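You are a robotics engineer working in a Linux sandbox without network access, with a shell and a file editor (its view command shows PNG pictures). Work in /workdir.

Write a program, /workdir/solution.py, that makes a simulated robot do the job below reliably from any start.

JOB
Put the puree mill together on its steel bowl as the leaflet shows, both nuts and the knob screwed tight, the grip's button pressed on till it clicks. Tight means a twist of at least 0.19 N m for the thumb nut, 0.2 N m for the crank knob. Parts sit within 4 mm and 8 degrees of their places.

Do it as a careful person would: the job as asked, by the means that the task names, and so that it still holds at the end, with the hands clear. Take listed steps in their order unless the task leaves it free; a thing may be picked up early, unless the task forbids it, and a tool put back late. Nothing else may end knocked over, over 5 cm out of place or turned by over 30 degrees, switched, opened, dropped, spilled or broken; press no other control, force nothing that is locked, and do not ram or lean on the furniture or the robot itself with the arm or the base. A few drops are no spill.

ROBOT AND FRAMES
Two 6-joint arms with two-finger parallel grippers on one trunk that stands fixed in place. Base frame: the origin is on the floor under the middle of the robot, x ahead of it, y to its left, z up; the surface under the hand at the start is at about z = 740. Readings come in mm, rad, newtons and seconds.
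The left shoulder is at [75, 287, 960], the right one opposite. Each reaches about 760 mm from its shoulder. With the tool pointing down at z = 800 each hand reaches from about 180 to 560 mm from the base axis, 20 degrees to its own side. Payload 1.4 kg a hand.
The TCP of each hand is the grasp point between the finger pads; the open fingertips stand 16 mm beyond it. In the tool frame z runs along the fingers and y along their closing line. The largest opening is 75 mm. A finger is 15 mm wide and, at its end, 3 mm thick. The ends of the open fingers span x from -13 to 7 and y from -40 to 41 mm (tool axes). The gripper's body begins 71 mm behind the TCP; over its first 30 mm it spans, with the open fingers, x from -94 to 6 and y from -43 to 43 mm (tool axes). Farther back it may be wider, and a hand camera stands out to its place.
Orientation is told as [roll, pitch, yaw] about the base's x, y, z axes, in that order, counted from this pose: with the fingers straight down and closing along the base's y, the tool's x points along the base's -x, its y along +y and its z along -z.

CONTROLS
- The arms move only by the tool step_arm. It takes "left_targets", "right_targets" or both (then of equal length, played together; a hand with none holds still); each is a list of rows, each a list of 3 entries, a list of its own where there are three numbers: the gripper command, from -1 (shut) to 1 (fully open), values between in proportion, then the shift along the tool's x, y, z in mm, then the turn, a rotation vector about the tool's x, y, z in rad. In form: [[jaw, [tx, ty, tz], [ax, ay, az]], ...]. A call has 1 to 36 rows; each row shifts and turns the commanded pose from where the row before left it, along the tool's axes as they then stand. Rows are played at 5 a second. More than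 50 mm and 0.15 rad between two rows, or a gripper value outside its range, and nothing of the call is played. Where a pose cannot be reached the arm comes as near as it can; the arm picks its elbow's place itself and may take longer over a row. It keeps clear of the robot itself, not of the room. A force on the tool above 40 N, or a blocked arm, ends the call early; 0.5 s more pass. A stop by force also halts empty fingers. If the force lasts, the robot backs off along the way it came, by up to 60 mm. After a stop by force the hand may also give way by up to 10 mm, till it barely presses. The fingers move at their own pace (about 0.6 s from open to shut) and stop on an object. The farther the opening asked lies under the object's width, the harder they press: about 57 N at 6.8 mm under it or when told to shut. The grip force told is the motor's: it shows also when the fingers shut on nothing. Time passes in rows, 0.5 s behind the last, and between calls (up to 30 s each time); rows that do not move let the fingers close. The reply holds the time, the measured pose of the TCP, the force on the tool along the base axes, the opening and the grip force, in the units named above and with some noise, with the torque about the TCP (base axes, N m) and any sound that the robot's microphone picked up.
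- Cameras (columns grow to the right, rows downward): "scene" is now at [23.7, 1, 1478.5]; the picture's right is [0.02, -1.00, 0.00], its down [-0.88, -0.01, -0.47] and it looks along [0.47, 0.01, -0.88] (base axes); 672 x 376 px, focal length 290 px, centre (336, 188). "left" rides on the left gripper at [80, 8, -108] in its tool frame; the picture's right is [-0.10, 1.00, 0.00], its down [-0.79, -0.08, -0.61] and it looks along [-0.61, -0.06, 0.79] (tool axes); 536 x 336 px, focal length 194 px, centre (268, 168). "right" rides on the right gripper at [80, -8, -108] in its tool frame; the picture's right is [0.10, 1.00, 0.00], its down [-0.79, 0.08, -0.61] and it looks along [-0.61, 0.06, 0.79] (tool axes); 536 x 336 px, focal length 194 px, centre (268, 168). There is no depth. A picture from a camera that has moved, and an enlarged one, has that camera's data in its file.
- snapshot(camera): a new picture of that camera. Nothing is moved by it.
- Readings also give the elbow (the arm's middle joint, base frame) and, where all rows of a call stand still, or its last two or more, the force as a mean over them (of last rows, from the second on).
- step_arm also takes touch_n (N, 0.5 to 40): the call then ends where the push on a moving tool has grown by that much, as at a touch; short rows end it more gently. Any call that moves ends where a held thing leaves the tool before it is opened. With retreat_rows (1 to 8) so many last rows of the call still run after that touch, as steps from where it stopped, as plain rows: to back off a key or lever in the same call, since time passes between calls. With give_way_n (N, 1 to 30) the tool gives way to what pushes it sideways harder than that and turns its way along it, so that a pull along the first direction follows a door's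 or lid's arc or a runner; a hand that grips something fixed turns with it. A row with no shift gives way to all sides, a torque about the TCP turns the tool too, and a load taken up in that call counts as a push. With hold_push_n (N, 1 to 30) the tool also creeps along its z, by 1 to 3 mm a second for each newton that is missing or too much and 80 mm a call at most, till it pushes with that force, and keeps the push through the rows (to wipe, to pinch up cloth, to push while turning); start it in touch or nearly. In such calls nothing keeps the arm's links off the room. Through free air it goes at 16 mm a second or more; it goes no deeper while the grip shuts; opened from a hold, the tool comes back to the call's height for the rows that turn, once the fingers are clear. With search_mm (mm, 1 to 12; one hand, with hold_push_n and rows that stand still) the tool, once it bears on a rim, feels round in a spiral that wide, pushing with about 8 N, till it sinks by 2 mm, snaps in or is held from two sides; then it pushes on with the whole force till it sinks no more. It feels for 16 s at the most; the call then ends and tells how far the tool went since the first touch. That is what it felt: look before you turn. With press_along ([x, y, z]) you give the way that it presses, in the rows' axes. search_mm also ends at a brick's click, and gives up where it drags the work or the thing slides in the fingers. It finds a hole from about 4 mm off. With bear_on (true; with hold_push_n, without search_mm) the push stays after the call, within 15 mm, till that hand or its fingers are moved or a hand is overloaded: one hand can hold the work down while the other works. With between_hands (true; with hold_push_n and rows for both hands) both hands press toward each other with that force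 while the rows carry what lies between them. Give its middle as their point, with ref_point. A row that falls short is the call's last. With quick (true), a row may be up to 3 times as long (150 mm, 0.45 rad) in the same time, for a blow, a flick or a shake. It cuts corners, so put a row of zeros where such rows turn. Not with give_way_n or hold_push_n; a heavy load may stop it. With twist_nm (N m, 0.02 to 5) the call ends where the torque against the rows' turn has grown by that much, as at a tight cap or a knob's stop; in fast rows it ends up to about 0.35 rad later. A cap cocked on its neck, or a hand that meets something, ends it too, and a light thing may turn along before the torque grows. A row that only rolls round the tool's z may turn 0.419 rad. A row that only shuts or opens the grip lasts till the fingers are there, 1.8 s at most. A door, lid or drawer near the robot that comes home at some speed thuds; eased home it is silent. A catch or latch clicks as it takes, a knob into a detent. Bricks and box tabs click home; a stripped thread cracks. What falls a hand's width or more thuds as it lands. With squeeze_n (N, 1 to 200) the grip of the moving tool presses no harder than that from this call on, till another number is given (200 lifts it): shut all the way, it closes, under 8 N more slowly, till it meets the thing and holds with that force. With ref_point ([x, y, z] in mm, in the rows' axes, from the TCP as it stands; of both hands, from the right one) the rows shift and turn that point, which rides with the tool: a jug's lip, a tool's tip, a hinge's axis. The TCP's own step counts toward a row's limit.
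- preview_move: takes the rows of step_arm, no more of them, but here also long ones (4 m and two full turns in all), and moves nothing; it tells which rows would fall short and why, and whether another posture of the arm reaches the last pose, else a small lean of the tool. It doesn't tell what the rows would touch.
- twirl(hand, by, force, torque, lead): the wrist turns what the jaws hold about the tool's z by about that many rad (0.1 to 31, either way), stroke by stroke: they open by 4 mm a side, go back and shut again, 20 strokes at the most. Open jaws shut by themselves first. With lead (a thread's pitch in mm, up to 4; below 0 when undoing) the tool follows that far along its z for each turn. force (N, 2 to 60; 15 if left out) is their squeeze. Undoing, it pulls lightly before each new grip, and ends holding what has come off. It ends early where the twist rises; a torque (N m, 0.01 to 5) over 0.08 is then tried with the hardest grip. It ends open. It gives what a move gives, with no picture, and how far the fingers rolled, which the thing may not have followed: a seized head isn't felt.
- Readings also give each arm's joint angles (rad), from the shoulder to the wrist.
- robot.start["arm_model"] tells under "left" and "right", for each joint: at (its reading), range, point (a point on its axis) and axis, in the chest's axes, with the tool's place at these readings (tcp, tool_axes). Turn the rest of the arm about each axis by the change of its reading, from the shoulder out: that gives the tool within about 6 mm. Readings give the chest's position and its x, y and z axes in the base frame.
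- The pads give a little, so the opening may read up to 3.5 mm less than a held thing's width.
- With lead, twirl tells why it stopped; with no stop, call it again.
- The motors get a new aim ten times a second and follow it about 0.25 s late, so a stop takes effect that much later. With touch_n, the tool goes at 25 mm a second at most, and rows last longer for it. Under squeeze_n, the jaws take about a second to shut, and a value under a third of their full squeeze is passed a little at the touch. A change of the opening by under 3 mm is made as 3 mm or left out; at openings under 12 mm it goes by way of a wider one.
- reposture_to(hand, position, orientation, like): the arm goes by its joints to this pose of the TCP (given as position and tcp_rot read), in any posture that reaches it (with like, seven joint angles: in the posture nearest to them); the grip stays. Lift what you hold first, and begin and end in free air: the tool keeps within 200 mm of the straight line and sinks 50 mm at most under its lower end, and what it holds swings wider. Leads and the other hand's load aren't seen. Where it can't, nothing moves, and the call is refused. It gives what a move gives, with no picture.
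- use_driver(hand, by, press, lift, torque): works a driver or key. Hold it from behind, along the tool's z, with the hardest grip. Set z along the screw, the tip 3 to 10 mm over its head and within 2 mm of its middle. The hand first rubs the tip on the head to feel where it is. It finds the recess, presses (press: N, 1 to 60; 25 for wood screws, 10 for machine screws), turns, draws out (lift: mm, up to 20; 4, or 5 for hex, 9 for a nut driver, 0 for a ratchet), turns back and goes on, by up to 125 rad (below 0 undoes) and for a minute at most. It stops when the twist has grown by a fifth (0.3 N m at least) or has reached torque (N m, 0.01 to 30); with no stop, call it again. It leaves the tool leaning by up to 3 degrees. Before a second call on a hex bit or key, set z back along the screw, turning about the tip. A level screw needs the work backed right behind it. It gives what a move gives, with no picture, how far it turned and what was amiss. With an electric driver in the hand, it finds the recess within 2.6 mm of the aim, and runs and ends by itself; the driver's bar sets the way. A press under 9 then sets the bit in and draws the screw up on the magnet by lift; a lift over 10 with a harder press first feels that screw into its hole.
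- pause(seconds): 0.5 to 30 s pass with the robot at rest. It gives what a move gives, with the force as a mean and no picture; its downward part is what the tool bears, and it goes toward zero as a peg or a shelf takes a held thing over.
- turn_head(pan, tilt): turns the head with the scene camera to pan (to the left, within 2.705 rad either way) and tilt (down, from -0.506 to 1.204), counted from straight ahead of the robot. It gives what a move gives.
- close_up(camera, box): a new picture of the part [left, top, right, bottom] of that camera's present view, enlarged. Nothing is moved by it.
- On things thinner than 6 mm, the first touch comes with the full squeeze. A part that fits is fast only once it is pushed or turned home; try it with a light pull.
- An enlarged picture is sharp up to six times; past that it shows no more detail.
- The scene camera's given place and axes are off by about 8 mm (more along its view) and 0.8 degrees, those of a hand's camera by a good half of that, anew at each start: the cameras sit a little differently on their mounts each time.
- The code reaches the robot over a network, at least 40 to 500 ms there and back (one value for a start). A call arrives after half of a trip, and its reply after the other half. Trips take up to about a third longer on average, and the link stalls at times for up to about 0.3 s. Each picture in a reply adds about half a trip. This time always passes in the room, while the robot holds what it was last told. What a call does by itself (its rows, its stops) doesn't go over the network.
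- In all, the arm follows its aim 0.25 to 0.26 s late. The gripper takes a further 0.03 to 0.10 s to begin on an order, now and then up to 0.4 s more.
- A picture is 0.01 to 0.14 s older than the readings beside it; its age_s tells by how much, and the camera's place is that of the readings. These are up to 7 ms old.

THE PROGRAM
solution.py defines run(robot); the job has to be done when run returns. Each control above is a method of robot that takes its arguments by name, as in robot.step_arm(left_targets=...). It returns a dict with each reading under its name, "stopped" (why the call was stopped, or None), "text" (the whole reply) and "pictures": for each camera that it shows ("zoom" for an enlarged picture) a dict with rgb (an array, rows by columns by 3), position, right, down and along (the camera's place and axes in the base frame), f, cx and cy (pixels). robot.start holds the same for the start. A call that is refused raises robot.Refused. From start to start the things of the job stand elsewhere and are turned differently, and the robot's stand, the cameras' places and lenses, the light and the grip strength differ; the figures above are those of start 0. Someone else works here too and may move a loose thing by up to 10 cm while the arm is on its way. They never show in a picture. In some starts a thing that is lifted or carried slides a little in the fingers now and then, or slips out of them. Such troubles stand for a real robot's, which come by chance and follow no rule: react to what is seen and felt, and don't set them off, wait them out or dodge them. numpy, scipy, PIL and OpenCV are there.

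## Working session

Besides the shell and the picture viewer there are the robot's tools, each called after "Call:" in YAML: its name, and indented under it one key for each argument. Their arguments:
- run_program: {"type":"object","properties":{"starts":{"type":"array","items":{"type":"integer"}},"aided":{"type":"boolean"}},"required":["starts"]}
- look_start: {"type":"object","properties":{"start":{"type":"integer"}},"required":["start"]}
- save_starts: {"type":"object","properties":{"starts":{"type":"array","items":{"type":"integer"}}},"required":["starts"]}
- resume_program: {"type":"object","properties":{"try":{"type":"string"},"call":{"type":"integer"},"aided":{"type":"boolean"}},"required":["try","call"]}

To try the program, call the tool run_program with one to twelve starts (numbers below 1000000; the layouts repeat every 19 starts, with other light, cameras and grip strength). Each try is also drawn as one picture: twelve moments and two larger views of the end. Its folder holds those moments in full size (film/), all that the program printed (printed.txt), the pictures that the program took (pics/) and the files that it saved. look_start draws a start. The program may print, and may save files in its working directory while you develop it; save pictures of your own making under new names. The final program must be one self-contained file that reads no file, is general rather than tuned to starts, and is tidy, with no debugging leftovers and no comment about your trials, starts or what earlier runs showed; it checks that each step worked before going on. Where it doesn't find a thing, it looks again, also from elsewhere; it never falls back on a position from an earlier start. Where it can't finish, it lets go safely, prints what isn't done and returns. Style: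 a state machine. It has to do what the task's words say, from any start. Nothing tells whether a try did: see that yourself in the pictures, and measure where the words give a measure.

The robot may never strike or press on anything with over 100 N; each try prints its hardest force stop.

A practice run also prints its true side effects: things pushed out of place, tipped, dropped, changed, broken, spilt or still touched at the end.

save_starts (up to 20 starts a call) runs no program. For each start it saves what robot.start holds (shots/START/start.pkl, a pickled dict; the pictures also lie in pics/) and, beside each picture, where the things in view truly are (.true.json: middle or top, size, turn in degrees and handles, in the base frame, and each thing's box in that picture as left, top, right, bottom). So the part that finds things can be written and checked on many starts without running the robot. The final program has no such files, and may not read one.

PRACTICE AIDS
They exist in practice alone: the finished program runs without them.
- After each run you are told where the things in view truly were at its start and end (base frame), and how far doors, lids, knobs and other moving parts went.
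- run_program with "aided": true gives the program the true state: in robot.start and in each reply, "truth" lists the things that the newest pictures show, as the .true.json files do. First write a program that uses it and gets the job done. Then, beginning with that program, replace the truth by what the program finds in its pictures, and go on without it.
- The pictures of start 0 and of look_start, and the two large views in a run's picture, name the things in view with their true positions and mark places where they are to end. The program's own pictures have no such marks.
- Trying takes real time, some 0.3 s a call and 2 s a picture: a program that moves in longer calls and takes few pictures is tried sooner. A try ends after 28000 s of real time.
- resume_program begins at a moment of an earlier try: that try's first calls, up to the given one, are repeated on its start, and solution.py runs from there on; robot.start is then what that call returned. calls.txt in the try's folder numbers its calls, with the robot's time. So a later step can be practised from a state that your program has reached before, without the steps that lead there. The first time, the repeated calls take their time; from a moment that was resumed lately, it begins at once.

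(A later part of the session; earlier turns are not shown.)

```bash
cd /workdir; cat src/30_shapes.py src/35_parts.py
```

```text
# ---------------------------------------------------------------- shapes

class Outline:
    """Signed distance to a flat polygon, looked up in a grid."""

    MARGIN = 12.0

    def __init__(self, polygon, holes=()):
        polygon = np.array(polygon, float)
        self.low = polygon.min(axis=0) - self.MARGIN
        self.high = polygon.max(axis=0) + self.MARGIN
        self.cell = max(0.2, np.max(self.high - self.low) / 1200)
        inside = np.zeros(np.ceil((self.high - self.low) / self.cell).astype(int)[::-1] + 1, np.uint8)
        for points, value in [(polygon, 1)] + [(hole, 0) for hole in holes]:
            corners = np.round((np.array(points) - self.low) / self.cell * 16).astype(np.int32)
            cv2.fillPoly(inside, [corners], value, shift=4)
        self.grid = self.cell * (cv2.distanceTransform(1 - inside, cv2.DIST_L2, 5)
                                 - cv2.distanceTransform(inside, cv2.DIST_L2, 5) + inside)

    def distance(self, points):
        near = np.clip(points, self.low, self.high)
        cells = np.round((near - self.low) / self.cell).astype(int)
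        return self.grid[cells[:, 1], cells[:, 0]] + norm(points - near)


def ring_points(radius, centre=(0, 0), count=48, start=0.0, end=2 * np.pi):
    angles = np.linspace(start, end, count + 1)
    return np.column_stack([np.cos(angles), np.sin(angles)]) * radius + centre


def rectangle(x0, x1, y0, y1, rounding=0.0):
    corners = [(x1 - rounding, y1 - rounding), (x0 + rounding, y1 - rounding),
               (x0 + rounding, y0 + rounding), (x1 - rounding, y0 + rounding)]
    points = np.vstack([ring_points(rounding, corner, 5 if rounding else 0, i * np.pi / 2, (i + 1) * np.pi / 2)
                        for i, corner in enumerate(corners)])
    return np.vstack([points, points[:1]])


class Shape:
    """A rigid thing as solids, which hide and collide, and as the edges that pictures show of it."""

    def __init__(self):
        self.solids, self.cones = [], []
        self.points, self.tangents = np.zeros((2, 0, 3))

    def lathe(self, profile, centre=(0, 0)):
        """A solid turned about an upright axis; the profile is a list of (radius, height)."""
        outline = Outline([(r or -3.0, z) for r, z in profile])
        self.solids.append(lambda p: outline.distance(np.column_stack([norm(p[:, :2] - centre), p[:, 2]])))
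        return self

    def prism(self, polygon, low, high, holes=(), axes=(0, 1, 2)):
        outline = Outline(polygon, holes)

        def distance(points):
            flat = outline.distance(points[:, axes[:2]])
            along = np.maximum(low - points[:, axes[2]], points[:, axes[2]] - high)
            return np.where((flat > 0) & (along > 0), np.hypot(flat, along), np.maximum(flat, along))

        self.solids.append(distance)
        return self

    def edge(self, line, z=None, spacing=None):
        """An edge along a list of points, which are (x, y) if the level z is given."""
        line = np.array(line, float)
        if z is not None:
            line = np.column_stack([line, np.broadcast_to(z, len(line))])
        lengths = np.r_[0, np.cumsum(norm(np.diff(line, axis=0)))]
        spacing = spacing or np.clip(lengths[-1] / 100, 0.5, 2.0)
        marks = np.arange(spacing / 2, lengths[-1], spacing)
        points = np.column_stack([np.interp(marks, lengths, values) for values in line.T])
        tangents = unit(np.diff(line, axis=0))[np.searchsorted(lengths, marks) - 1]
        self.points, self.tangents = np.vstack([self.points, points]), np.vstack([self.tangents, tangents])
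        return self

    def rings(self, *rings, centre=(0, 0)):
        for radius, z in rings:
            self.edge(ring_points(radius, centre, 180), z)
        return self

    def flank(self, *profile, centre=(0, 0)):
        """A turned surface whose contour shows as an edge."""
        self.cones += [(np.array(centre, float), *a, *b) for a, b in zip(profile, profile[1:])]
        return self

    def distance(self, points):
        return np.min([solid(points) for solid in self.solids], axis=0)

    def edges_from(self, eye):
        points, tangents = [self.points], [self.tangents]
        for centre, r0, z0, r1, z1 in self.cones:
            offset = eye[:2] - centre
            cosine = (r0 + (r1 - r0) * (eye[2] - z0) / (z1 - z0)) / norm(offset)
            count = int(np.clip(abs(z1 - z0) / 0.5, 1, 40))
            share = (np.arange(count)[:, None] + 0.5) / count
            for side in (-1, 1) if abs(cosine) < 0.95 else ():
                outward = heading(bearing(offset) + side * np.arccos(cosine))
                start, end = (np.r_[centre, z] + r * outward for r, z in ((r0, z0), (r1, z1)))
                points.append(start + share * (end - start))
                tangents.append(np.tile(unit(end - start), (count, 1)))
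        return np.vstack(points), np.vstack(tangents)


def clearance(points, bodies):
    """Distance from each point to the nearest of the (shape, pose) bodies."""
    return np.min([shape.distance(apply(inverse(pose), points)) for shape, pose in bodies], axis=0)


def in_sight(points, eye, bodies, swell=-0.1):
    """Which points no body hides from the eye, if the bodies were thicker by swell."""
    rays, ranges = unit(eye - points), np.minimum(norm(eye - points) - 25, 400)
    travelled = np.full(len(points), 0.7)
    seen = np.ones(len(points), bool)
    active = np.arange(len(points))
    while len(active):
        room = clearance(points[active] + rays[active] * travelled[active, None], bodies)
        seen[active[room < swell]] = False
        travelled[active] += np.maximum(room, 0.6)
        active = active[(room >= swell) & (travelled[active] < ranges[active])]
    return seen


# ---------------------------------------------------------------- the mill's parts

STUD_X, PIN_X, REST_HEIGHT = 86.0, 50.0, 14.0
ALL_ROUND = np.arange(24) * 15 * DEG


def bowl_shape():
    shape = Shape().lathe([(0, 0), (63, 0), (66, 5), (66, 74), (63, 74), (63, 9), (59, 5), (0, 5)])
    return shape.rings((66, 74), (63, 74), (66, 5), (63, 0), (59, 5)).flank((66, 5), (66, 74))


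def hopper_shape():
    shape = Shape().lathe([(47.8, 0), (59, 0), (61.6, 14.1), (67.1, 14.1), (67.1, 16.3), (62, 16.3), (72, 66),
                           (68.35, 66), (56.9, 3.1), (47.8, 3.1)])
    shape.rings((72, 66), (68.35, 66), (47.8, 3.1), (56.9, 3.1), (67.1, 14.1), (67.1, 16.3), (59, 0))
    for side in (1, -1):
        stud = (side * STUD_X, 0)
        shape.prism(side * rectangle(70, 100.6, -14.8, 14.8), 59, 65)
        shape.edge(side * np.array([(73, 14.8), (100.6, 14.8), (100.6, -14.8), (73, -14.8)]), 65)
        shape.lathe([(0, 65), (2.7, 65), (2.7, 84), (0, 84)], stud)
        shape.flank((2.7, 66), (2.7, 83.5), centre=stud).rings((2.25, 84), centre=stud)
    return shape.flank((62, 16.3), (72, 66))


def disc_shape():
    shape = Shape().lathe([(0, 0), (56, 0), (56, 3), (6.1, 3), (6.1, 31), (4, 35), (0, 35)])
    return shape.rings((56, 3), (56, 0), (4, 35)).flank((6.1, 3), (6.1, 31), (4, 35))


def paddle_shape():
    sweep, square = 330 * DEG, rectangle(-3.85, 3.85, -3.85, 3.85)

    def rise(angles):
        return 1.4 + 24.6 * (angles / sweep) ** 2

    def blade(points):
        angles, radii = np.arctan2(points[:, 1], points[:, 0]) % (2 * np.pi), norm(points[:, :2])
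        return np.max([radii - 53, np.abs(points[:, 2] + 0.8 - rise(angles)) - 0.8,
                       radii * np.minimum(angles - sweep, 2 * np.pi - angles)], axis=0)

    shape = Shape().lathe([(6.5, 0), (11, 0), (11, 37.8), (5.9, 37.8), (5.9, 71.5), (2.6, 71.5), (2.6, 95.9),
                           (0, 95.9), (0, 34), (6.5, 34)]).prism(square, 71.5, 82.8)
    shape.solids.append(blade)
    shape.rings((11, 37.8), (5.9, 37.8), (2.25, 95.9)).edge(square, 82.8).edge(square, 71.5)
    shape.flank((11, 26), (11, 37.8)).flank((5.9, 37.8), (5.9, 71.5)).flank((2.7, 83), (2.7, 95))
    for corner in square[:4]:
        shape.edge([(*corner, 71.5), (*corner, 82.8)])
    for angle in (0, sweep):
        shape.edge([18 * heading(angle)[:2], 53 * heading(angle)[:2]], rise(angle))
    return shape.edge(ring_points(53, count=180, end=sweep), rise(np.linspace(0, sweep, 181)))


def spring_shape():
    shape = Shape().lathe([(7.5, 0), (9.1, 0), (9.1, 13.2), (7.5, 13.2)])
    return shape.rings((9.2, 13.0), (7.4, 13.0), (9.2, 1.2)).flank((9.2, 1.2), (9.2, 13.0))


def collar_shape():
    shape = Shape().lathe([(6.6, 0), (13, 0), (13, 6), (7.4, 6), (6.6, 5.2)])
    return shape.rings((13, 6), (13, 0), (6.6, 5.2), (6.6, 0.8)).flank((13, 0), (13, 6))


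def nut_shape(radius):
    shape = Shape().lathe([(3.25, 0), (8, 0), (8, 4), (radius, 4), (radius, 14), (3.25, 14)])
    return shape.rings((radius, 14), (radius, 4), (3.25, 14)).flank((radius, 4), (radius, 14))


def bar_shape():
    outline = rectangle(-100, 100, -13, 13)
    holes = [ring_points(3.75, (STUD_X, 0)), ring_points(3.75, (-STUD_X, 0)), ring_points(6.45)]
    shape = Shape().prism(outline, 0, 6, holes)
    for line in (outline, *holes):
        shape.edge(line, 6).edge(line, 0)
    return shape


def rest_shape():
    shape = Shape().prism(rectangle(-50, 50, -6, 6), 0, 8)
    for x in (-50, 50):
        outline = rectangle(x - 5, x + 5, -24, 24)
        shape.prism(outline, 0, REST_HEIGHT).edge(outline, REST_HEIGHT)
    return shape


def crank_shape():
    outline, square, pin = rectangle(-11.5, 61, -11, 11, 7.7), rectangle(-4.15, 4.15, -4.15, 4.15), (PIN_X, 0)
    shape = Shape().prism(outline, 0, 12, [square]).edge(outline, 12).edge(outline, 0).edge(square, 12)
    shape.lathe([(0, 12), (3.95, 12), (3.95, 46.3), (2.75, 46.3), (2.75, 54.4), (0, 54.4)], pin)
    shape.flank((3.95, 12), (3.95, 46.3), centre=pin).flank((2.75, 46.3), (2.75, 53.4), centre=pin)
    return shape.rings((3.95, 12), (3.5, 46.3), (2.2, 54.4), centre=pin)


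def grip_shape():
    barrel = [(9.9, 0), (11.5, 8.5), (12.1, 17), (11.5, 25.5), (9.9, 33)]
    return Shape().lathe([(5.35, 0), *barrel, (5.35, 34)]).rings((9.9, 33), (9.9, 1), (5.35, 34)).flank(*barrel)


def button_shape():
    profile = [(8.45, 0), (8.45, 11), (5, 14)]
    return Shape().lathe([(3, 0), *profile, (0, 14), (0, 9), (3, 9)]).rings(*profile).flank(*profile)


def leaflet_shape():
    shape = Shape().prism([(-40, 0), (80, 265), (150, 0)], -210, 210, axes=(0, 2, 1))
    return shape.edge([(50, -210, 200), (-40, -210, 1), (-40, 210, 1), (50, 210, 200)], spacing=4)


class Part:
    """A thing on the table.

    width is what the fingers span on it and tip_z how far down they reach; period is the turn about its
    axis after which it looks the same, or 0 if it is round.
    """

    def __init__(self, name, shape, colour, width=0.0, tip_z=0.0, period=0.0):
        self.name, self.shape, self.colour = name, shape, colour
        self.width, self.tip_z, self.period = width, tip_z, period
        self.radius, self.height = norm(shape.points[:, :2]).max(), shape.points[:, 2].max()
        self.pose = None
        self.mounted = False

    @property
    def body(self):
        return self.shape, self.pose

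    def points(self, pose=None):
        return apply(self.pose if pose is None else pose, self.shape.points[::4])

    def grasps(self, lean):
        """Poses of the tool, in the part's frame, in which the fingers can close on it."""
        tip = UP * (self.tip_z + 6 * abs(np.sin(lean)))
        if self.name in ("bar", "crank"):
            return [pinch(tip + (x, 0, 0), yaw, lean)
                    for x in ((-24, 24) if self.name == "bar" else (10,)) for yaw in (0, np.pi)]
        if self.name in ("bowl", "hopper"):
            radius, top, slant = (64.5, 74, 0.0) if self.name == "bowl" else (70.2, 66, 10.5 * DEG)
            depth = top - self.tip_z
            pad_middle = 0.4 * depth * (np.tan(39 * DEG - lean) - np.tan(lean))
            rim = frame(turn([slant, 0, 0]), (0, -radius, top))
            sides = [rim @ pinch(-pad_middle * heading(yaw) - depth * UP, yaw, lean) for yaw in (0, np.pi)]
            return [upright(0, 0, 0, yaw) @ grasp for yaw in ALL_ROUND for grasp in sides
                    if self.name == "bowl" or abs(np.cos(yaw)) > 0.6]
        return [pinch(tip + 6 * np.sin(lean) * heading(yaw), yaw, lean) for yaw in ALL_ROUND]


def pinch(point, yaw, lean):
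    """The tool's pose with its fingertips at the point."""
    return tool_pose(point, yaw, lean) @ frame(position=-TIP_Z * UP)


def make_parts():
    """All things on the table, the easiest to find first."""
    parts = [Part("leaflet", leaflet_shape(), "white", period=2 * np.pi),
             Part("hopper", hopper_shape(), "white", 4, 43, np.pi),
             Part("bar", bar_shape(), "red", 26, 1, np.pi),
             Part("rest", rest_shape(), "wood", period=np.pi),
             Part("bowl", bowl_shape(), "steel", 4, 44),
             Part("disc", disc_shape(), "steel", 12, 12),
             Part("paddle", paddle_shape(), "steel", 12, 46, 2 * np.pi),
             Part("crank", crank_shape(), "steel", 22, 2.5, 2 * np.pi),
             Part("first nut", nut_shape(13), "brass", 26, 4),
             Part("second nut", nut_shape(13), "brass", 26, 4),
             Part("knob", nut_shape(15), "black", 30, 4),
             Part("collar", collar_shape(), "black", 26, 1.3),
             Part("grip", grip_shape(), "wood", 24, 8),
             Part("button", button_shape(), "red", 17, 3),
             Part("spring", spring_shape(), "shiny", 18, 3)]
    return {part.name: part for part in parts}


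# ---------------------------------------------------------------- the gripper

TIP_Z = 16.0
FINGER_LEVELS = [-70, -52, -46, -32, -24, -18, -11.3, -4, TIP_Z]
FINGER_BACKS = [-96, -96, -80, -53, -42.5, -36, -29.3, -22.35, -6.2]
FINGER_DEPTHS = [33, 33, 30, 16.3, 12.8, 10.3, 7.5, 6.1, 2.4]


def finger_shape():
    """One finger, its pad in the plane y = 0."""

    def distance(points):
        x, y, z = points.T
        return np.max([x - 6, 0.75 * (np.interp(z, FINGER_LEVELS, FINGER_BACKS) - x), -y,
                       0.9 * (y - np.interp(z, FINGER_LEVELS, FINGER_DEPTHS)), z - TIP_Z, -70 - z], axis=0)

    shape = Shape().edge([(6, 2.6, 15), (6, 7.5, -11.3), (6, 10.3, -18), (6, 16.3, -32)], spacing=0.7)
    shape.edge([(5.6, 0.4, 15.6), (5.6, 2.2, 15.6)], spacing=0.25)
    shape.edge([(4.5, 0, 16), (-6.2, 0.08, 16), (-22.35, 0.2, -4), (-42.5, 1.9, -24)], spacing=0.9)
    shape.solids.append(distance)
    return shape


FINGER = finger_shape()
PALM = Shape().prism(rectangle(-96, 6, -46, 46), -88, -59).lathe([(0, -200), (29, -200), (29, -88), (0, -88)], (-44, 0))


def trunk_shape():
    shape = Shape().prism(rectangle(-20, 163, -435, 435), TABLE_Z, 858)
    for side in SIDES.values():
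        shape.lathe([(0, 858), (50, 858), (50, 1000), (0, 1000)], (60, 300 * side))
    return shape


def fingers_at(opening):
    return [(FINGER, frame(np.diag([1, side, 1]), (0, side * opening / 2, 0))) for side in (1, -1)]


@functools.lru_cache(maxsize=None)
def hand_balls(opening):
    """The hand with its camera as rows of x, y, z and radius in the tool's frame."""
    balls = [(x, y, -74, 17) for x in (-82, -57, -32, -7) for y in (-32, -11, 11, 32)]
    balls += [(-44, 0, z, 36) for z in (-110, -140, -170)] + [(x, 0, -119, 14) for x in (10, 35, 60)] + [(88, 0, -119, 22)]
    for z in (16, 12, 7, 1, -5, -12, -20, -28, -36, -44, -52, -64):
        back, depth = np.interp(z, FINGER_LEVELS, FINGER_BACKS), np.interp(z, FINGER_LEVELS, FINGER_DEPTHS)
        balls += [(x, side * (opening / 2 + y), z, (TIP_Z - z) / 16)
                  for x in np.linspace(back, 6, int((6 - back) / 11) + 2) for y in (0, depth) for side in (1, -1)]
    return np.array(balls, float)
```

```bash
cd /workdir; cat src/40_fit.py src/45_census.py
```

```text
# ---------------------------------------------------------------- fitting shapes to pictures

class EdgeTrack:
    """The edges of some bodies as one view shows them, and the picture's edges near them."""

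    def __init__(self, view, bodies, others=()):
        eye = view.pose[:3, 3]
        points, tangents = [], []
        for shape, pose in bodies:
            local_points, local_tangents = shape.edges_from(apply(inverse(pose), eye))
            points.append(apply(pose, local_points))
            tangents.append(local_tangents @ pose[:3, :3].T)
        points, tangents = np.vstack(points), np.vstack(tangents)
        keep = view.shows(view.project(points), 3) & ((points - eye) @ view.pose[:3, 2] > 20)
        keep[keep] = in_sight(points[keep], eye, [*bodies, *others])
        self.view, self.points, self.tangents = view, points[keep], tangents[keep]
        self.scale = view.f / max(np.median((points - eye) @ view.pose[:3, 2]), 30)
        self.pixels = self.normals = self.offsets = self.strengths = None

    def place(self, motion):
        points = apply(motion, self.points)
        self.pixels = self.view.project(points)
        along = unit(self.view.project(points + 0.1 * self.tangents @ motion[:3, :3].T) - self.pixels)
        self.normals = along[:, ::-1] * (1, -1)

    def shift_scores(self, motion, step, radius):
        """How much edge the points meet under each shift in the picture, by up to radius steps of so many pixels."""
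        self.place(motion)
        maps, size = self.view.edge_maps(step, radius), 2 * radius + 1
        sectors = np.round(np.arctan2(self.normals[:, 1], self.normals[:, 0]) / (np.pi / 8)).astype(int) % 8
        cells = np.round((self.pixels + 0.5) / step - 0.5).astype(int)
        inside = np.flatnonzero(np.all((cells >= 0) & (cells + size <= maps[0].shape[::-1]), axis=1))
        stride = len(inside) // 250 + 1
        scores = np.zeros((size, size), np.float32)
        for sector, (col, row) in zip(sectors[inside[::stride]].tolist(), cells[inside[::stride]].tolist()):
            scores += maps[sector][row:row + size, col:col + size]
        return scores * stride

    def scan(self, motion, radius):
        """Notes the picture's edges that cross each point's normal within so many pixels."""
        self.place(motion)
        steps = np.arange(-np.ceil(radius) - 2, np.ceil(radius) + 2.1, 0.5)
        along = self.normals[:, ::-1] * (1, -1)
        lines = []
        for side in (-1.5, 0, 1.5):
            spots = ((self.pixels + side * along)[:, None] + self.normals[:, None] * steps[:, None]).astype(np.float32)
            lines.append(cv2.remap(self.view.smooth, spots, None, cv2.INTER_CUBIC, borderMode=cv2.BORDER_REPLICATE))
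        colours = np.mean(lines, axis=0)
        slope = norm(colours[:, 2:] - colours[:, :-2])
        crosswise = norm(lines[2] - lines[0])[:, 2:-2] / 3
        before, at, after = slope[:, :-2], slope[:, 1:-1], slope[:, 2:]
        peaks = (at >= before) & (at > after) & (at > 0.4 * ndimage.maximum_filter1d(at, 13, axis=1))
        self.offsets = steps[2:-2] + 0.5 * np.clip(peak_offset(before, at, after), -1, 1)
        self.strengths = peaks * edge_strength(np.maximum(at - 1.5 * crosswise, 0), colours[:, 2:-2].mean(axis=2))

    def travel(self, motion):
        return np.sum((self.view.project(apply(motion, self.points)) - self.pixels) * self.normals, axis=1)

    def pull(self, motion, tolerance):
        """For each point, the way to its likeliest edge in pixels and how much that counts."""
        gaps = self.offsets - self.travel(motion)[:, None]
        weights = self.strengths * np.exp(-0.5 * (gaps / tolerance) ** 2)
        best = (np.arange(len(gaps)), weights.argmax(axis=1))
        return gaps[best], weights[best]


class Fit:
    """The pose at which a group of shapes best matches the edges in some views.

    shapes are (shape, pose within the group); spread gives the expected error of the guess along and about
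    its own axes; others are bodies that may be in the way.
    """

    EDGE_NOISE = 1.5

    def __init__(self, shapes, guess, views, spread, others=()):
        self.shapes, self.guess, self.views, self.others = shapes, guess, views, others
        self.spread = np.maximum(spread, 1e-6)
        self.change = np.zeros(6)
        self.score, self.seen = 0.0, 0
        self.covariance = np.diag(self.spread ** 2)
        self.refine(self.search())

    @property
    def pose(self):
        return self.pose_at(self.change)

    def pose_at(self, change):
        return self.guess @ frame(turn(change[3:]), change[:3])

    def tracks(self):
        bodies = [(shape, self.pose @ place) for shape, place in self.shapes]
        tracks = [EdgeTrack(view, bodies, self.others) for view in self.views]
        return [track for track in tracks if len(track.points) >= 8], inverse(self.pose)

    def search(self):
        """Tries poses on a grid that spans twice the spread; returns the grid's pitch."""
        size = max(norm(apply(place, shape.points)).max() for shape, place in self.shapes)
        pitch = float(np.clip(size / 50, 0.7, 2.0))
        steps = np.array([pitch] * 3 + [2 * pitch / size] * 3)
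        marks = [step * np.arange(-count, count + 1) for step, count in zip(steps, np.round(2 * self.spread / steps))]
        shifts = np.array(list(itertools.product(*marks[:3])))
        best, best_change, tracks = 0.0, self.change, None
        for rotation in itertools.product(*marks[3:]):
            if tracks is None or norm(rotation - self.change[3:]) > 0.35:
                self.change = np.r_[0, 0, 0, rotation]
                tracks, back = self.tracks()
            motion = self.pose_at(np.r_[0, 0, 0, rotation]) @ back
            total = np.zeros(len(shifts))
            for track in tracks:
                step = max(1, round(pitch * track.scale))
                radius = int(norm(shifts[0]) * track.scale / step / 4 + 1) * 5
                middle = apply(motion, track.points.mean(axis=0))
                cells = (track.view.project(middle + shifts @ self.guess[:3, :3].T) - track.view.project(middle)) / step
                total += ndimage.map_coordinates(track.shift_scores(motion, step, radius), radius + cells.T[::-1], order=1)
            total *= 1 - 0.02 * (norm(shifts / self.spread[:3]) ** 2 + norm(rotation / self.spread[3:]) ** 2)
            if total.max() > best:
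                best, best_change = total.max(), np.r_[shifts[total.argmax()], rotation]
        self.change = best_change
        return pitch

    def refine(self, tolerance):
        for stage in ((1.0, 1.0, 0.7, 0.7, 0.5, 0.35), (0.25, 0.1, 0.0, 0.0)):
            tracks, back = self.tracks()
            if not tracks:
                return
            for track in tracks:
                track.scan(np.eye(4), 2.5 * (0.8 + stage[0] * tolerance * track.scale))
            for share in stage:
                weights = self.improve(tracks, back, share * tolerance)
        self.score, self.seen = weights.mean(), len(weights)

    def improve(self, tracks, back, tolerance):
        """One weighted least-squares step toward the edges."""
        information, gradient = np.eye(6), -self.change / self.spread
        motion, all_weights = self.pose @ back, []
        for track in tracks:
            gaps, weights = track.pull(motion, 0.8 + tolerance * track.scale)
            slopes = np.column_stack([track.travel(self.pose_at(self.change + step) @ back)
                                      for step in np.diag(1e-3 * self.spread)])
            slopes = (slopes - track.travel(motion)[:, None]) / (1e-3 * self.EDGE_NOISE)
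            information += slopes.T @ (slopes * weights[:, None])
            gradient += slopes.T @ (gaps * weights) / self.EDGE_NOISE
            all_weights.append(weights)
        self.change = self.change + np.linalg.solve(information, gradient) * self.spread
        self.covariance = np.linalg.inv(information) * np.outer(self.spread, self.spread)
        return np.concatenate(all_weights)


# ---------------------------------------------------------------- finding things on the table

class Overview:
    """What one camera shows on the table, from a wide picture and enlarged tiles of it."""

    CELL = 2

    def __init__(self, wide, tiles):
        self.wide, self.tiles, self.eye = wide, tiles, wide.pose[:3, 3]
        rgb, covered = wide.from_above(TableMap.CORNER, TableMap.SHAPE)
        for tile in tiles:
            sharp, inside = tile.from_above(TableMap.CORNER, TableMap.SHAPE)
            rgb[inside] = sharp[inside]
        logs = log_colours(rgb)[::self.CELL, ::self.CELL]
        green = covered[::self.CELL, ::self.CELL] & (blurred(greenness(logs), 1) > 0.07)
        patches = ndimage.label(ndimage.binary_opening(green, iterations=3))[0]
        top = patches == 1 + np.argmax(np.bincount(patches.ravel(), minlength=2)[1:])
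        self.top = np.zeros(top.shape, np.uint8)
        if top.any():
            cv2.fillConvexPoly(self.top, cv2.convexHull(cv2.findNonZero(top.astype(np.uint8))), 1)
        self.colours = self.sort_colours(logs, top)
        self.open = cv2.erode(self.top, np.ones((3, 3), np.uint8)) > 0
        self.bodies = []

    @staticmethod
    def sort_colours(logs, top):
        """A mask for each colour, judged against the table's own colour nearby."""
        weight = top.astype(np.float32)
        table = cv2.blur(logs * weight[..., None], (91, 91)) / (cv2.blur(weight, (91, 91))[..., None] + 1e-6)
        light = (logs - table).mean(axis=2)
        warm, yellow = -np.moveaxis(np.diff(logs - table), 2, 0)
        neutral = (warm - yellow > 0.13) & (warm < 0.3) & (yellow < 0)
        return {"white": neutral & (light > 0.12), "steel": neutral & (np.abs(light + 0.15) < 0.45),
                "black": neutral & (light < -0.5), "shiny": neutral, "red": (warm > 0.7) & (yellow < 0.4),
                "brass": (warm > 0.2) & (yellow > 0.5), "wood": (np.abs(warm - 0.42) < 0.15) & (np.abs(yellow - 0.23) < 0.15)}

    def account_for(self, shape, pose):
        """Takes the cells that a known body covers out of the search."""
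        self.bodies.append((shape, pose))
        cells = np.argwhere(self.open & np.any(list(self.colours.values()), axis=0))
        points = np.column_stack([TableMap.CORNER + self.CELL * cells, np.full(len(cells), TABLE_Z)])
        hidden = np.zeros(self.open.shape, bool)
        hidden[tuple(cells[~in_sight(points, self.eye, [(shape, pose)], 1.5)].T)] = True
        self.open &= ~ndimage.binary_dilation(hidden)

    def likely_spots(self, part):
        """Where the middle of the part may be, going by its colour."""
        size = np.ptp(part.shape.points[:, :2], axis=0).mean() / self.CELL
        evidence = blurred((self.colours[part.colour] & self.open).astype(np.float32), 0.3 * size)
        peaks = np.argwhere((evidence == ndimage.maximum_filter(evidence, int(size)))
                            & (evidence > max(0.07, 0.25 * evidence.max())))
        peaks = peaks[np.argsort(-evidence[tuple(peaks.T)])[:4]]
        spots = TableMap.CORNER + self.CELL * peaks
        return spots + (self.eye[:2] - spots) * np.percentile(part.shape.points[:, 2], 35) / (self.eye[2] - TABLE_Z)

    def views_of(self, points):
        shares = [tile.shows(tile.project(points), 5).mean() for tile in self.tiles]
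        if max(shares) == 1:
            return [self.tiles[np.argmax(shares)]]
        return [tile for tile, share in zip(self.tiles, shares) if share > 0.1]

    def find(self, part):
        """The pose at which the part stands on the table, or None."""
        middle = frame(position=(-24 if part.name == "crank" else 0, 0, 0))
        reach = 0.08 * np.ptp(part.shape.points, axis=0).max() + 1.5
        spread = (reach, reach, 0, 0, 0, part.period / 4)
        if part.name == "leaflet":
            spread = (45, 70, 0, 0, 0, 0.1)
        fits = []
        for spot in self.likely_spots(part):
            guess = upright(*spot)
            views = [self.wide] if part.name == "leaflet" else self.views_of(part.points(guess @ middle))
            for z in (0, REST_HEIGHT) if part.name == "bar" else (0,):
                fits.append(Fit([(part.shape, middle)], shifted(guess, z * UP), views, spread, self.bodies))
        trace("find", part.name, [(round(fit.score, 2), fit.seen) for fit in fits])
        fits = [fit for fit in fits if fit.seen > 60 and fit.score > 0.3]
        return max(fits, key=lambda fit: fit.score).pose @ middle if fits else None
```

```bash
cd /workdir; cat src/50_arm.py src/60_bench.py
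```

```text
# ---------------------------------------------------------------- the arms

class Kinematics:
    """Closed-form joint angles of an arm, from the model that the robot gives."""

    def __init__(self, model, chest):
        points, axes = np.array(model["point"]) + chest, np.array(model["axis"])
        tool = frame(np.array(model["tool_axes"]).T, np.array(model["tcp"]) + chest)
        self.limits = np.array(model["range"])[[0, 1, 3, 4, 5, 6]]
        self.base = points[0] * (1, 1, 0)
        wrist = points[6] + axes[6] * ((points[5] - points[6]) @ axes[6])
        self.wrist_in_tool = apply(inverse(tool), wrist)
        outward = np.cross(axes[1], UP)
        chain = [complex((p - self.base) @ outward, p[2]) for p in (points[1], points[3], points[4], wrist)]
        self.shoulder = chain[0]
        self.lengths = np.abs(np.diff(chain))
        self.signs = np.sign([axes[0, 2], -1, -1, -1, axes[5] @ outward, axes[6] @ tool[:3, 2]])
        self.zero = np.zeros(6)
        self.zero = np.array(model["at"])[[0, 1, 3, 4, 5, 6]] - self.solve(tool)[0]

    def solve(self, pose):
        """Joint angles, points on the joints' axes and those axes; None where the arm is too short."""
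        wrist = apply(pose, self.wrist_in_tool)
        azimuth = bearing(wrist - self.base)
        outward, across = heading(azimuth), heading(azimuth + np.pi / 2)
        along = pose[:3, 2]
        pitch = np.arctan2(along @ outward, -along[2]) - np.pi / 2
        upper, fore, neck = self.lengths
        knuckle = complex((wrist - self.base) @ outward, wrist[2]) - neck * np.exp(1j * pitch)
        line = knuckle - self.shoulder
        cosine = (abs(line) ** 2 + upper ** 2 - fore ** 2) / (2 * abs(line) * upper)
        if abs(cosine) >= 1:
            return None
        raised = np.angle(line) + np.arccos(cosine)
        elbow = self.shoulder + upper * np.exp(1j * raised)
        slope = np.angle(knuckle - elbow)
        swing_axis = unit(np.cross(along, across))
        roll = np.arctan2(-pose[:3, 1] @ swing_axis, pose[:3, 0] @ swing_axis)
        angles = [azimuth, raised, slope - raised, pitch - slope, np.arcsin(along @ across), wrapped(roll + np.pi)]
        points = [self.base + outward * p.real + UP * p.imag for p in (self.shoulder, elbow, knuckle)]
        return (self.zero + self.signs * angles, np.array([self.base, *points, wrist, wrist]),
                np.array([UP, across, across, across, swing_axis, along]))

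    def to_polar(self, pose):
        """The pose as numbers that can be blended without winding the wrist up."""
        offset, level = pose[:3, 3] - self.base, pose[:3, :3] @ TOOL_DOWN
        return np.r_[norm(offset[:2]), bearing(offset), offset[2], wrapped(yaw_of(level) - bearing(offset)),
                     rotvec_of(turn(-UP * yaw_of(level)) @ level)]

    def from_polar(self, polar):
        radius, azimuth, z, roll, *tilt = polar
        return frame(turn(UP * (azimuth + roll)) @ turn(tilt) @ TOOL_DOWN, self.base + radius * heading(azimuth) + z * UP)

    def sweep(self, start, end):
        """Poses about 20 mm apart on an arc round the shoulder."""
        first, last = self.to_polar(start), self.to_polar(end)
        count = int(norm((last - first) * (1, max(first[0], last[0]), 1, 120, 120, 120, 0)) / 20) + 1
        return [self.from_polar(polar) for polar in np.linspace(first, last, count + 1)[1:]]

    def balls(self, pose):
        """The wrist and the forearm as rows of x, y, z and radius."""
        solved = self.solve(pose)
        if solved is None:
            return np.array([[*apply(pose, self.wrist_in_tool), 90]])
        (_, _, elbow, knuckle, wrist, _), axes = solved[1:]
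        outward = axes[4] * np.sign(axes[4] @ (np.cross(axes[1], UP) + UP))
        centres = [*np.linspace(elbow, knuckle, 6), wrist, wrist + 55 * outward]
        return np.column_stack([centres, np.full(len(centres), 45)])

    def slack(self, pose):
        """How far the joints stay from their limits at this pose; below 0 it is out of reach."""
        solved = self.solve(pose)
        if solved is None:
            return -1.0
        stretch = self.lengths[:2].sum() - norm(solved[1][3] - solved[1][1])
        return min(np.min(solved[0] - self.limits[:, 0]), np.min(self.limits[:, 1] - solved[0]), (stretch - 6) / 60)


class PoseError:
    """Learns how the hand's true pose differs from the pose that its motors read."""

    NOISE = np.array([1.0, 1.0, 1.0, 0.004, 0.004, 0.004])

    def __init__(self, kinematics):
        self.kinematics = kinematics
        self.samples = []
        self.weights = None

    def basis(self, read):
        """Columns: the change of pose that each likely cause would bring, at its likely size."""
        solved = self.kinematics.solve(read)
        while solved is None:
            read = shifted(read, 10 * unit(self.kinematics.base + UP * read[2, 3] - read[:3, 3]) - 3 * UP)
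            solved = self.kinematics.solve(read)
        _, points, axes = solved
        none, columns = np.zeros(3), []
        for sweep, axis in zip(np.cross(axes, read[:3, 3] - points), axes):
            columns += [0.015 * np.r_[sweep, axis], 0.04 * np.r_[none, axis], 3e-5 * sweep[2] * np.r_[sweep, axis]]
        for axis in (*np.eye(3), *read[:3, :3].T, axes[1], np.cross(axes[1], UP), axes[4]):
            columns += [np.r_[4 * axis, none], np.r_[none, 0.004 * axis]]
        for axis in axes[3:5]:
            columns.append(np.r_[2 * np.cross(axis, read[:3, 0]), none])
        return np.array(columns).T

    def learn(self, read, true):
        self.samples = [s for s in self.samples if self.nearness(s[0], read) < 0.95]
        self.samples.append((read, self.basis(read), change_between(read, true)))
        rows = np.vstack([basis / self.NOISE[:, None] for _, basis, _ in self.samples])
        values = np.concatenate([error / self.NOISE for _, _, error in self.samples])
        self.weights = np.linalg.solve(rows.T @ rows + np.eye(rows.shape[1]), rows.T @ values)

    @staticmethod
    def nearness(one, other):
        change = change_between(one, other)
        return np.exp(-(norm(change[:3]) / 200) ** 2 - (norm(change[3:]) / 1.0) ** 2)

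    def at(self, read):
        if not self.samples:
            return np.zeros(6)
        last, basis, error = self.samples[-1]
        return self.basis(read) @ self.weights + self.nearness(last, read) * (error - basis @ self.weights)

    def true_pose(self, read):
        return nudged(read, self.at(read))

    def read_pose(self, true):
        read = true
        for _ in range(3):
            read = nudged(true, -self.at(read))
        return read


def tremble(row):
    return heading(1.5 * row) + 1.3 * np.sin(1.5 * row + 1) * UP


class Arm:
    """One arm with its gripper and camera, moved by true poses."""

    def __init__(self, robot, side):
        self.robot, self.side = robot, side
        self.reply = robot.start
        self.kinematics = Kinematics(robot.start["arm_model"][side], robot.start["chest position"])
        self.error = PoseError(self.kinematics)
        self.command = self.read
        self.opening = FULL_OPENING
        self.sag = np.zeros(6)
        self.held = self.hold = None
        self.mount = inverse(self.read) @ View(robot.start["pictures"][side]).told_pose

    def reading(self, name):
        return np.array(self.reply[f"{self.side}_{name}"])

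    @property
    def read(self):
        rotation = Rotation.from_euler("xyz", self.reading("tcp_rot")).as_matrix()
        return frame(rotation @ TOOL_DOWN, self.reading("position"))

    @property
    def pose(self):
        return self.error.true_pose(self.read)

    @property
    def bodies(self):
        pose = self.pose
        return [(PALM, pose)] + [(shape, pose @ place) for shape, place in fingers_at(self.reading("gripper_width"))]

    def balls(self, pose, opening):
        hand = hand_balls(int(np.ceil(opening)))
        return np.vstack([np.column_stack([apply(pose, hand[:, :3]), hand[:, 3]]), self.kinematics.balls(pose)])

    def slack(self, pose):
        return self.kinematics.slack(nudged(pose, -self.error.at(pose)))

    def within_reach(self, pose):
        """The pose, drawn in toward the shoulder as far as it has to be."""
        inward = unit((self.kinematics.base - pose[:3, 3]) * (1, 1, 0))
        poses = (shifted(pose, back * inward) for back in range(0, 300, 15))
        return next((nearer for nearer in poses if self.slack(nearer) > 0.02), pose)

    def command_for(self, pose):
        return nudged(self.error.read_pose(pose), -self.sag)

    def rows_through(self, commands, pace, spin=0.13):
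        """Rows that lead the commanded pose through the given ones, and the pose after each row."""
        rows, poses, last = [], [], self.command
        jaw = float(np.clip(2 * self.opening / FULL_OPENING - 1, -1, 1))
        for command in commands:
            change = change_between(last, command)
            count = int(max(1, np.ceil(norm(change[:3]) / pace), np.ceil(norm(change[3:]) / spin)))
            for _ in range(count):
                back = last[:3, :3].T
                rows.append([jaw, (back @ change[:3] / count).tolist(), (back @ change[3:] / count).tolist()])
                last = nudged(last, change / count)
                poses.append(last)
        return rows, poses

    def play(self, commands, pace=40.0, spin=0.13, **options):
        """Leads the commanded pose through the given ones; returns why it stopped early, or None."""
        rows, poses = self.rows_through(commands, pace, spin)
        for first in range(0, len(rows), 36):
            self.reply = self.robot.step_arm(**{f"{self.side}_targets": rows[first:first + 36]}, **options)
            if self.reply["stopped"] or "out of reach" in self.reply["text"]:
                self.command = self.read
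                return self.reply["stopped"] or "out of reach"
            self.command = poses[first:first + 36][-1]
        return None

    def move(self, *poses, **options):
        return self.play([self.command_for(pose) for pose in poses], **options)

    def shake_to(self, *poses, **options):
        """Ends a move with a fading tremble, which frees the joints from their friction."""
        commands = [self.command_for(pose) for pose in poses]
        return self.play(commands + [shifted(commands[-1], (4 - row / 4) * tremble(row)) for row in range(17)], **options)

    def note_sag(self):
        self.sag = change_between(self.command, self.read)

    def look(self, table):
        """A picture from the hand; where it shows enough table, the hand's true pose is learnt."""
        view = View(self.robot.snapshot(camera=self.side)["pictures"][self.side], self.pose @ self.mount)
        view.matched = (self.error.samples and table.locate(view, 14)) or table.locate(view, 60)
        if view.matched:
            self.error.learn(self.read, view.pose @ inverse(self.mount))
        return view

    def find_fingers(self, wide):
        """Corrects the camera's place on the hand by where it sees the fingers."""
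        fingers = fingers_at(self.reading("gripper_width"))
        rough = Fit(fingers, wide.pose @ inverse(self.mount), [wide], (7, 5, 8, 0, 0, 0))
        tips = np.vstack([apply(rough.pose @ place, shape.points[shape.points[:, 2] > -15]) for shape, place in fingers])
        fine = Fit(fingers, rough.pose, [close_up(self.robot, self.side, wide, tips), wide], (2, 2, 2, 0.003, 0.003, 0.003))
        trace("fingers", self.side, change_between(self.mount, inverse(fine.pose) @ wide.pose), fine.score)
        if fine.score > 0.6:
            self.mount = inverse(fine.pose) @ wide.pose


def close_up(robot, camera, wide, points, border=6.0):
    """An enlarged picture of the part of a wide view that holds the points."""
    pixels = wide.project(points)
    low, high = pixels.min(axis=0) - border, pixels.max(axis=0) + border
    size = np.ceil(wide.size * np.clip(np.max((high - low) / wide.size), 1 / 6, 0.9))
    corner = np.clip(np.round((low + high - size) / 2), 0, wide.size - size)
    box = [int(v) for v in (*corner, *(corner + size))]
    return View(robot.close_up(camera=camera, box=box)["pictures"]["zoom"], wide.pose)



# ---------------------------------------------------------------- the bench: what is where, and how to get there

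class Bench:
    """The robot's picture of the table and the things on it."""

    def __init__(self, robot):
        self.robot = robot
        self.arms = [Arm(robot, side) for side in SIDES]
        self.parts = make_parts()
        self.fixtures = [(trunk_shape(), np.eye(4))]
        self.scene = self.tiles = self.table = None

    def other(self, arm):
        return self.arms[arm is self.arms[0]]

    def standing(self, *left_out):
        carried = [arm.held for arm in self.arms]
        return [part for part in self.parts.values() if part.pose is not None and part not in (*left_out, *carried)]

    # ------------------------------------------------------------ calibration

    def take_tiles(self):
        self.tiles = [close_up(self.robot, "scene", self.scene,
                               [(x + dx, y + dy, TABLE_Z) for dx in (0, 300) for dy in (0, 460)], border=2)
                      for x in (150, 450) for y in (-690, -230, 230)]

    def map_table(self):
        """Maps the table from the scene camera and levels that map by pictures from the hands."""
        for arm in self.arms:
            arm.move(tool_pose((260, 400 * SIDES[arm.side], 1000)), park_pose(arm))
        self.robot.turn_head(pan=0.0, tilt=1.05)
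        self.scene = View(self.robot.snapshot(camera="scene")["pictures"]["scene"])
        self.take_tiles()
        self.table = TableMap(self.tiles)
        sights = []
        for arm in self.arms:
            for y, yaw in ((420, 10 * DEG), (200, -20 * DEG)):
                arm.move(tool_pose((380, y * SIDES[arm.side], 930), yaw * SIDES[arm.side]))
                view = arm.look(self.table)
                arm.find_fingers(view)
                if view.matched:
                    sights.append((arm, arm.read, view, self.scene.project(view.matched[1])))
            arm.move(tool_pose((260, 400 * SIDES[arm.side], 1000)))

        def misses(x):
            scene_pose = nudged(self.scene.pose, np.r_[0, 0, 0, x[:2], 0])
            return np.concatenate([(view.project(self.scene.on_level(pixels, pose=scene_pose), nudged(view.pose, change))
                                    - view.matched[0]).ravel()
                                   for (_, _, view, pixels), change in zip(sights, x[2:].reshape(-1, 6))])

        x = least_squares(misses, np.zeros(2 + 6 * len(sights)), x_scale="jac").x
        for (_, _, view, _), change in zip(sights, x[2:].reshape(-1, 6)):
            view.pose = nudged(view.pose, change)
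        self.set_cameras(nudged(self.scene.pose, np.r_[0, 0, 0, x[:2], 0]), sights)
        return sights

    def set_cameras(self, scene_pose, sights):
        for view in (self.scene, *self.tiles):
            view.pose = scene_pose
        self.table = TableMap(self.tiles)
        for arm in self.arms:
            arm.error = PoseError(arm.kinematics)
        for arm, read, view, _ in sights:
            arm.error.learn(read, view.pose @ inverse(arm.mount))

    def scale_map(self, sights):
        """Sets the map's scale by the sizes of the large parts."""
        heights, weights = [], []
        for name in ("hopper", "bar", "disc", "bowl"):
            part = self.parts[name]
            view = close_up(self.robot, "scene", self.scene, apply(part.pose, part.shape.points))
            fit = self.fit(part, [view], (8, 8, 12, 0, 0, 0.01))
            heights.append(fit.change[2])
            weights.append(1 / (fit.covariance[2, 2] + 0.2))
        weights = np.array(weights) * (np.abs(heights - np.median(heights)) < 2.5) + 1e-6
        foot = np.r_[self.scene.pose[:2, 3], TABLE_Z]
        shrink = np.average(heights, weights=weights) / (self.scene.pose[2, 3] - TABLE_Z)
        trace("scale", np.array(heights), weights)
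        for thing in (self.scene, *(view for _, _, view, _ in sights), *self.standing()):
            thing.pose = shifted(thing.pose, shrink * (foot - thing.pose[:3, 3]))
        self.set_cameras(self.scene.pose, sights)

    # ------------------------------------------------------------ measuring

    def in_the_way(self, *left_out):
        bodies = [part.body for part in self.standing(*left_out)]
        for arm in self.arms:
            bodies += arm.bodies
            if arm.held and arm.held not in left_out:
                bodies.append((arm.held.shape, arm.pose @ arm.hold))
        return bodies

    def fit(self, part, views, spread):
        spread = np.multiply(spread, (1, 1, 1, 1, 1, part.period > 0))
        return Fit([(part.shape, np.eye(4))], part.pose, views, spread, self.in_the_way(part))

    def fit_held(self, arm, views, slide=2.5):
        """Measures how the held part lies between the fingers."""
        pads = frame(position=(0, 0, 10))
        fit = Fit([(arm.held.shape, inverse(pads) @ arm.hold)], arm.pose @ pads, views,
                  (slide, 0.7, slide, 0.012, 0.03 * slide, 0.05 if arm.held.width < 6 else 0.012), self.in_the_way(arm.held))
        fit.hold = inverse(arm.pose) @ fit.pose @ inverse(pads) @ arm.hold
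        return fit

    # ------------------------------------------------------------ room and routes

    def room(self, balls, parts):
        """The least gap between the balls and the parts or the fixtures."""
        centres, radii = balls[:, :3], balls[:, 3]
        gap = min(40.0, np.min(clearance(centres, self.fixtures) - radii))
        for part in parts:
            near = norm(centres - part.pose[:3, 3]) - radii < np.hypot(part.radius, part.height) + gap
            if near.any():
                gap = min(gap, np.min(clearance(centres[near], [part.body]) - radii[near]))
        return gap

    def room_on_the_way(self, arm, pose):
        balls = arm.balls(pose, max(arm.opening, arm.reading("gripper_width")))
        if arm.held:
            points = apply(pose @ arm.hold, arm.held.shape.points[::4])
            balls = np.vstack([balls, np.column_stack([points, np.full(len(points), arm.held.radius / 8)])])
        other = self.other(arm)
        others = other.balls(other.read, other.opening)
        apart = np.min(cdist(balls[:, :3], others[:, :3]) - balls[:, 3:] - others[:, 3])
        return min(self.room(balls, self.standing()), apart - 15, np.min(balls[:, 2] - balls[:, 3]) - TABLE_Z)

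    def route(self, arm, goal):
        """Poses that lead up, over and down to the goal with room to spare, or None."""
        start, kinematics = arm.pose, arm.kinematics
        ends = [(pose[:3, 3], min(self.room_on_the_way(arm, pose) - 2, 3)) for pose in (start, goal)]
        for rise, draw_in in itertools.product(range(0, 300, 35), (0, 90, 180)):
            level = max(start[2, 3], goal[2, 3]) + rise
            corners = [start]
            for pose, back in ((start, 0), (start, draw_in), (goal, draw_in), (goal, 0)):
                polar = kinematics.to_polar(pose)
                polar[0], polar[2] = max(polar[0] - back, min(polar[0], 240)), level
                corners.append(arm.within_reach(kinematics.from_polar(polar)))
            poses = [pose for a, b in zip(corners, [*corners[1:], goal]) if not np.allclose(a, b)
                     for pose in kinematics.sweep(a, b)]
            needs = [min(16, *(room + 0.3 * max(norm(pose[:2, 3] - end[:2]) - 5, 0) for end, room in ends))
                     for pose in poses]
            if all(self.room_on_the_way(arm, pose) > need for pose, need in zip(poses, needs)) \
                    and all(arm.slack(pose) > -0.02 for pose in poses):
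                return poses or [goal]
        return None

    def travel(self, arm, goal, shake=False):
        poses = self.route(arm, goal)
        if poses is None and norm(self.other(arm).pose[:3, 3] - park_pose(self.other(arm))[:3, 3]) > 50:
            self.park(self.other(arm))
            poses = self.route(arm, goal)
        if poses is None:
            raise Setback(f"the {arm.side} arm finds no free way")
        stopped = (arm.shake_to if shake else arm.move)(*poses[::-2][::-1], pace=45)
        if stopped:
            raise Setback(f"the {arm.side} arm was stopped on its way: {stopped}")

    def park(self, arm):
        poses = self.route(arm, park_pose(arm))
        if poses is None or arm.move(*poses[::-2][::-1], pace=45):
            raise Setback(f"the {arm.side} arm cannot get out of the way")


def park_pose(arm):
    return tool_pose((120, 530 * SIDES[arm.side], 1000), 70 * DEG * SIDES[arm.side])


def trace(*words):
    print(*words)
```

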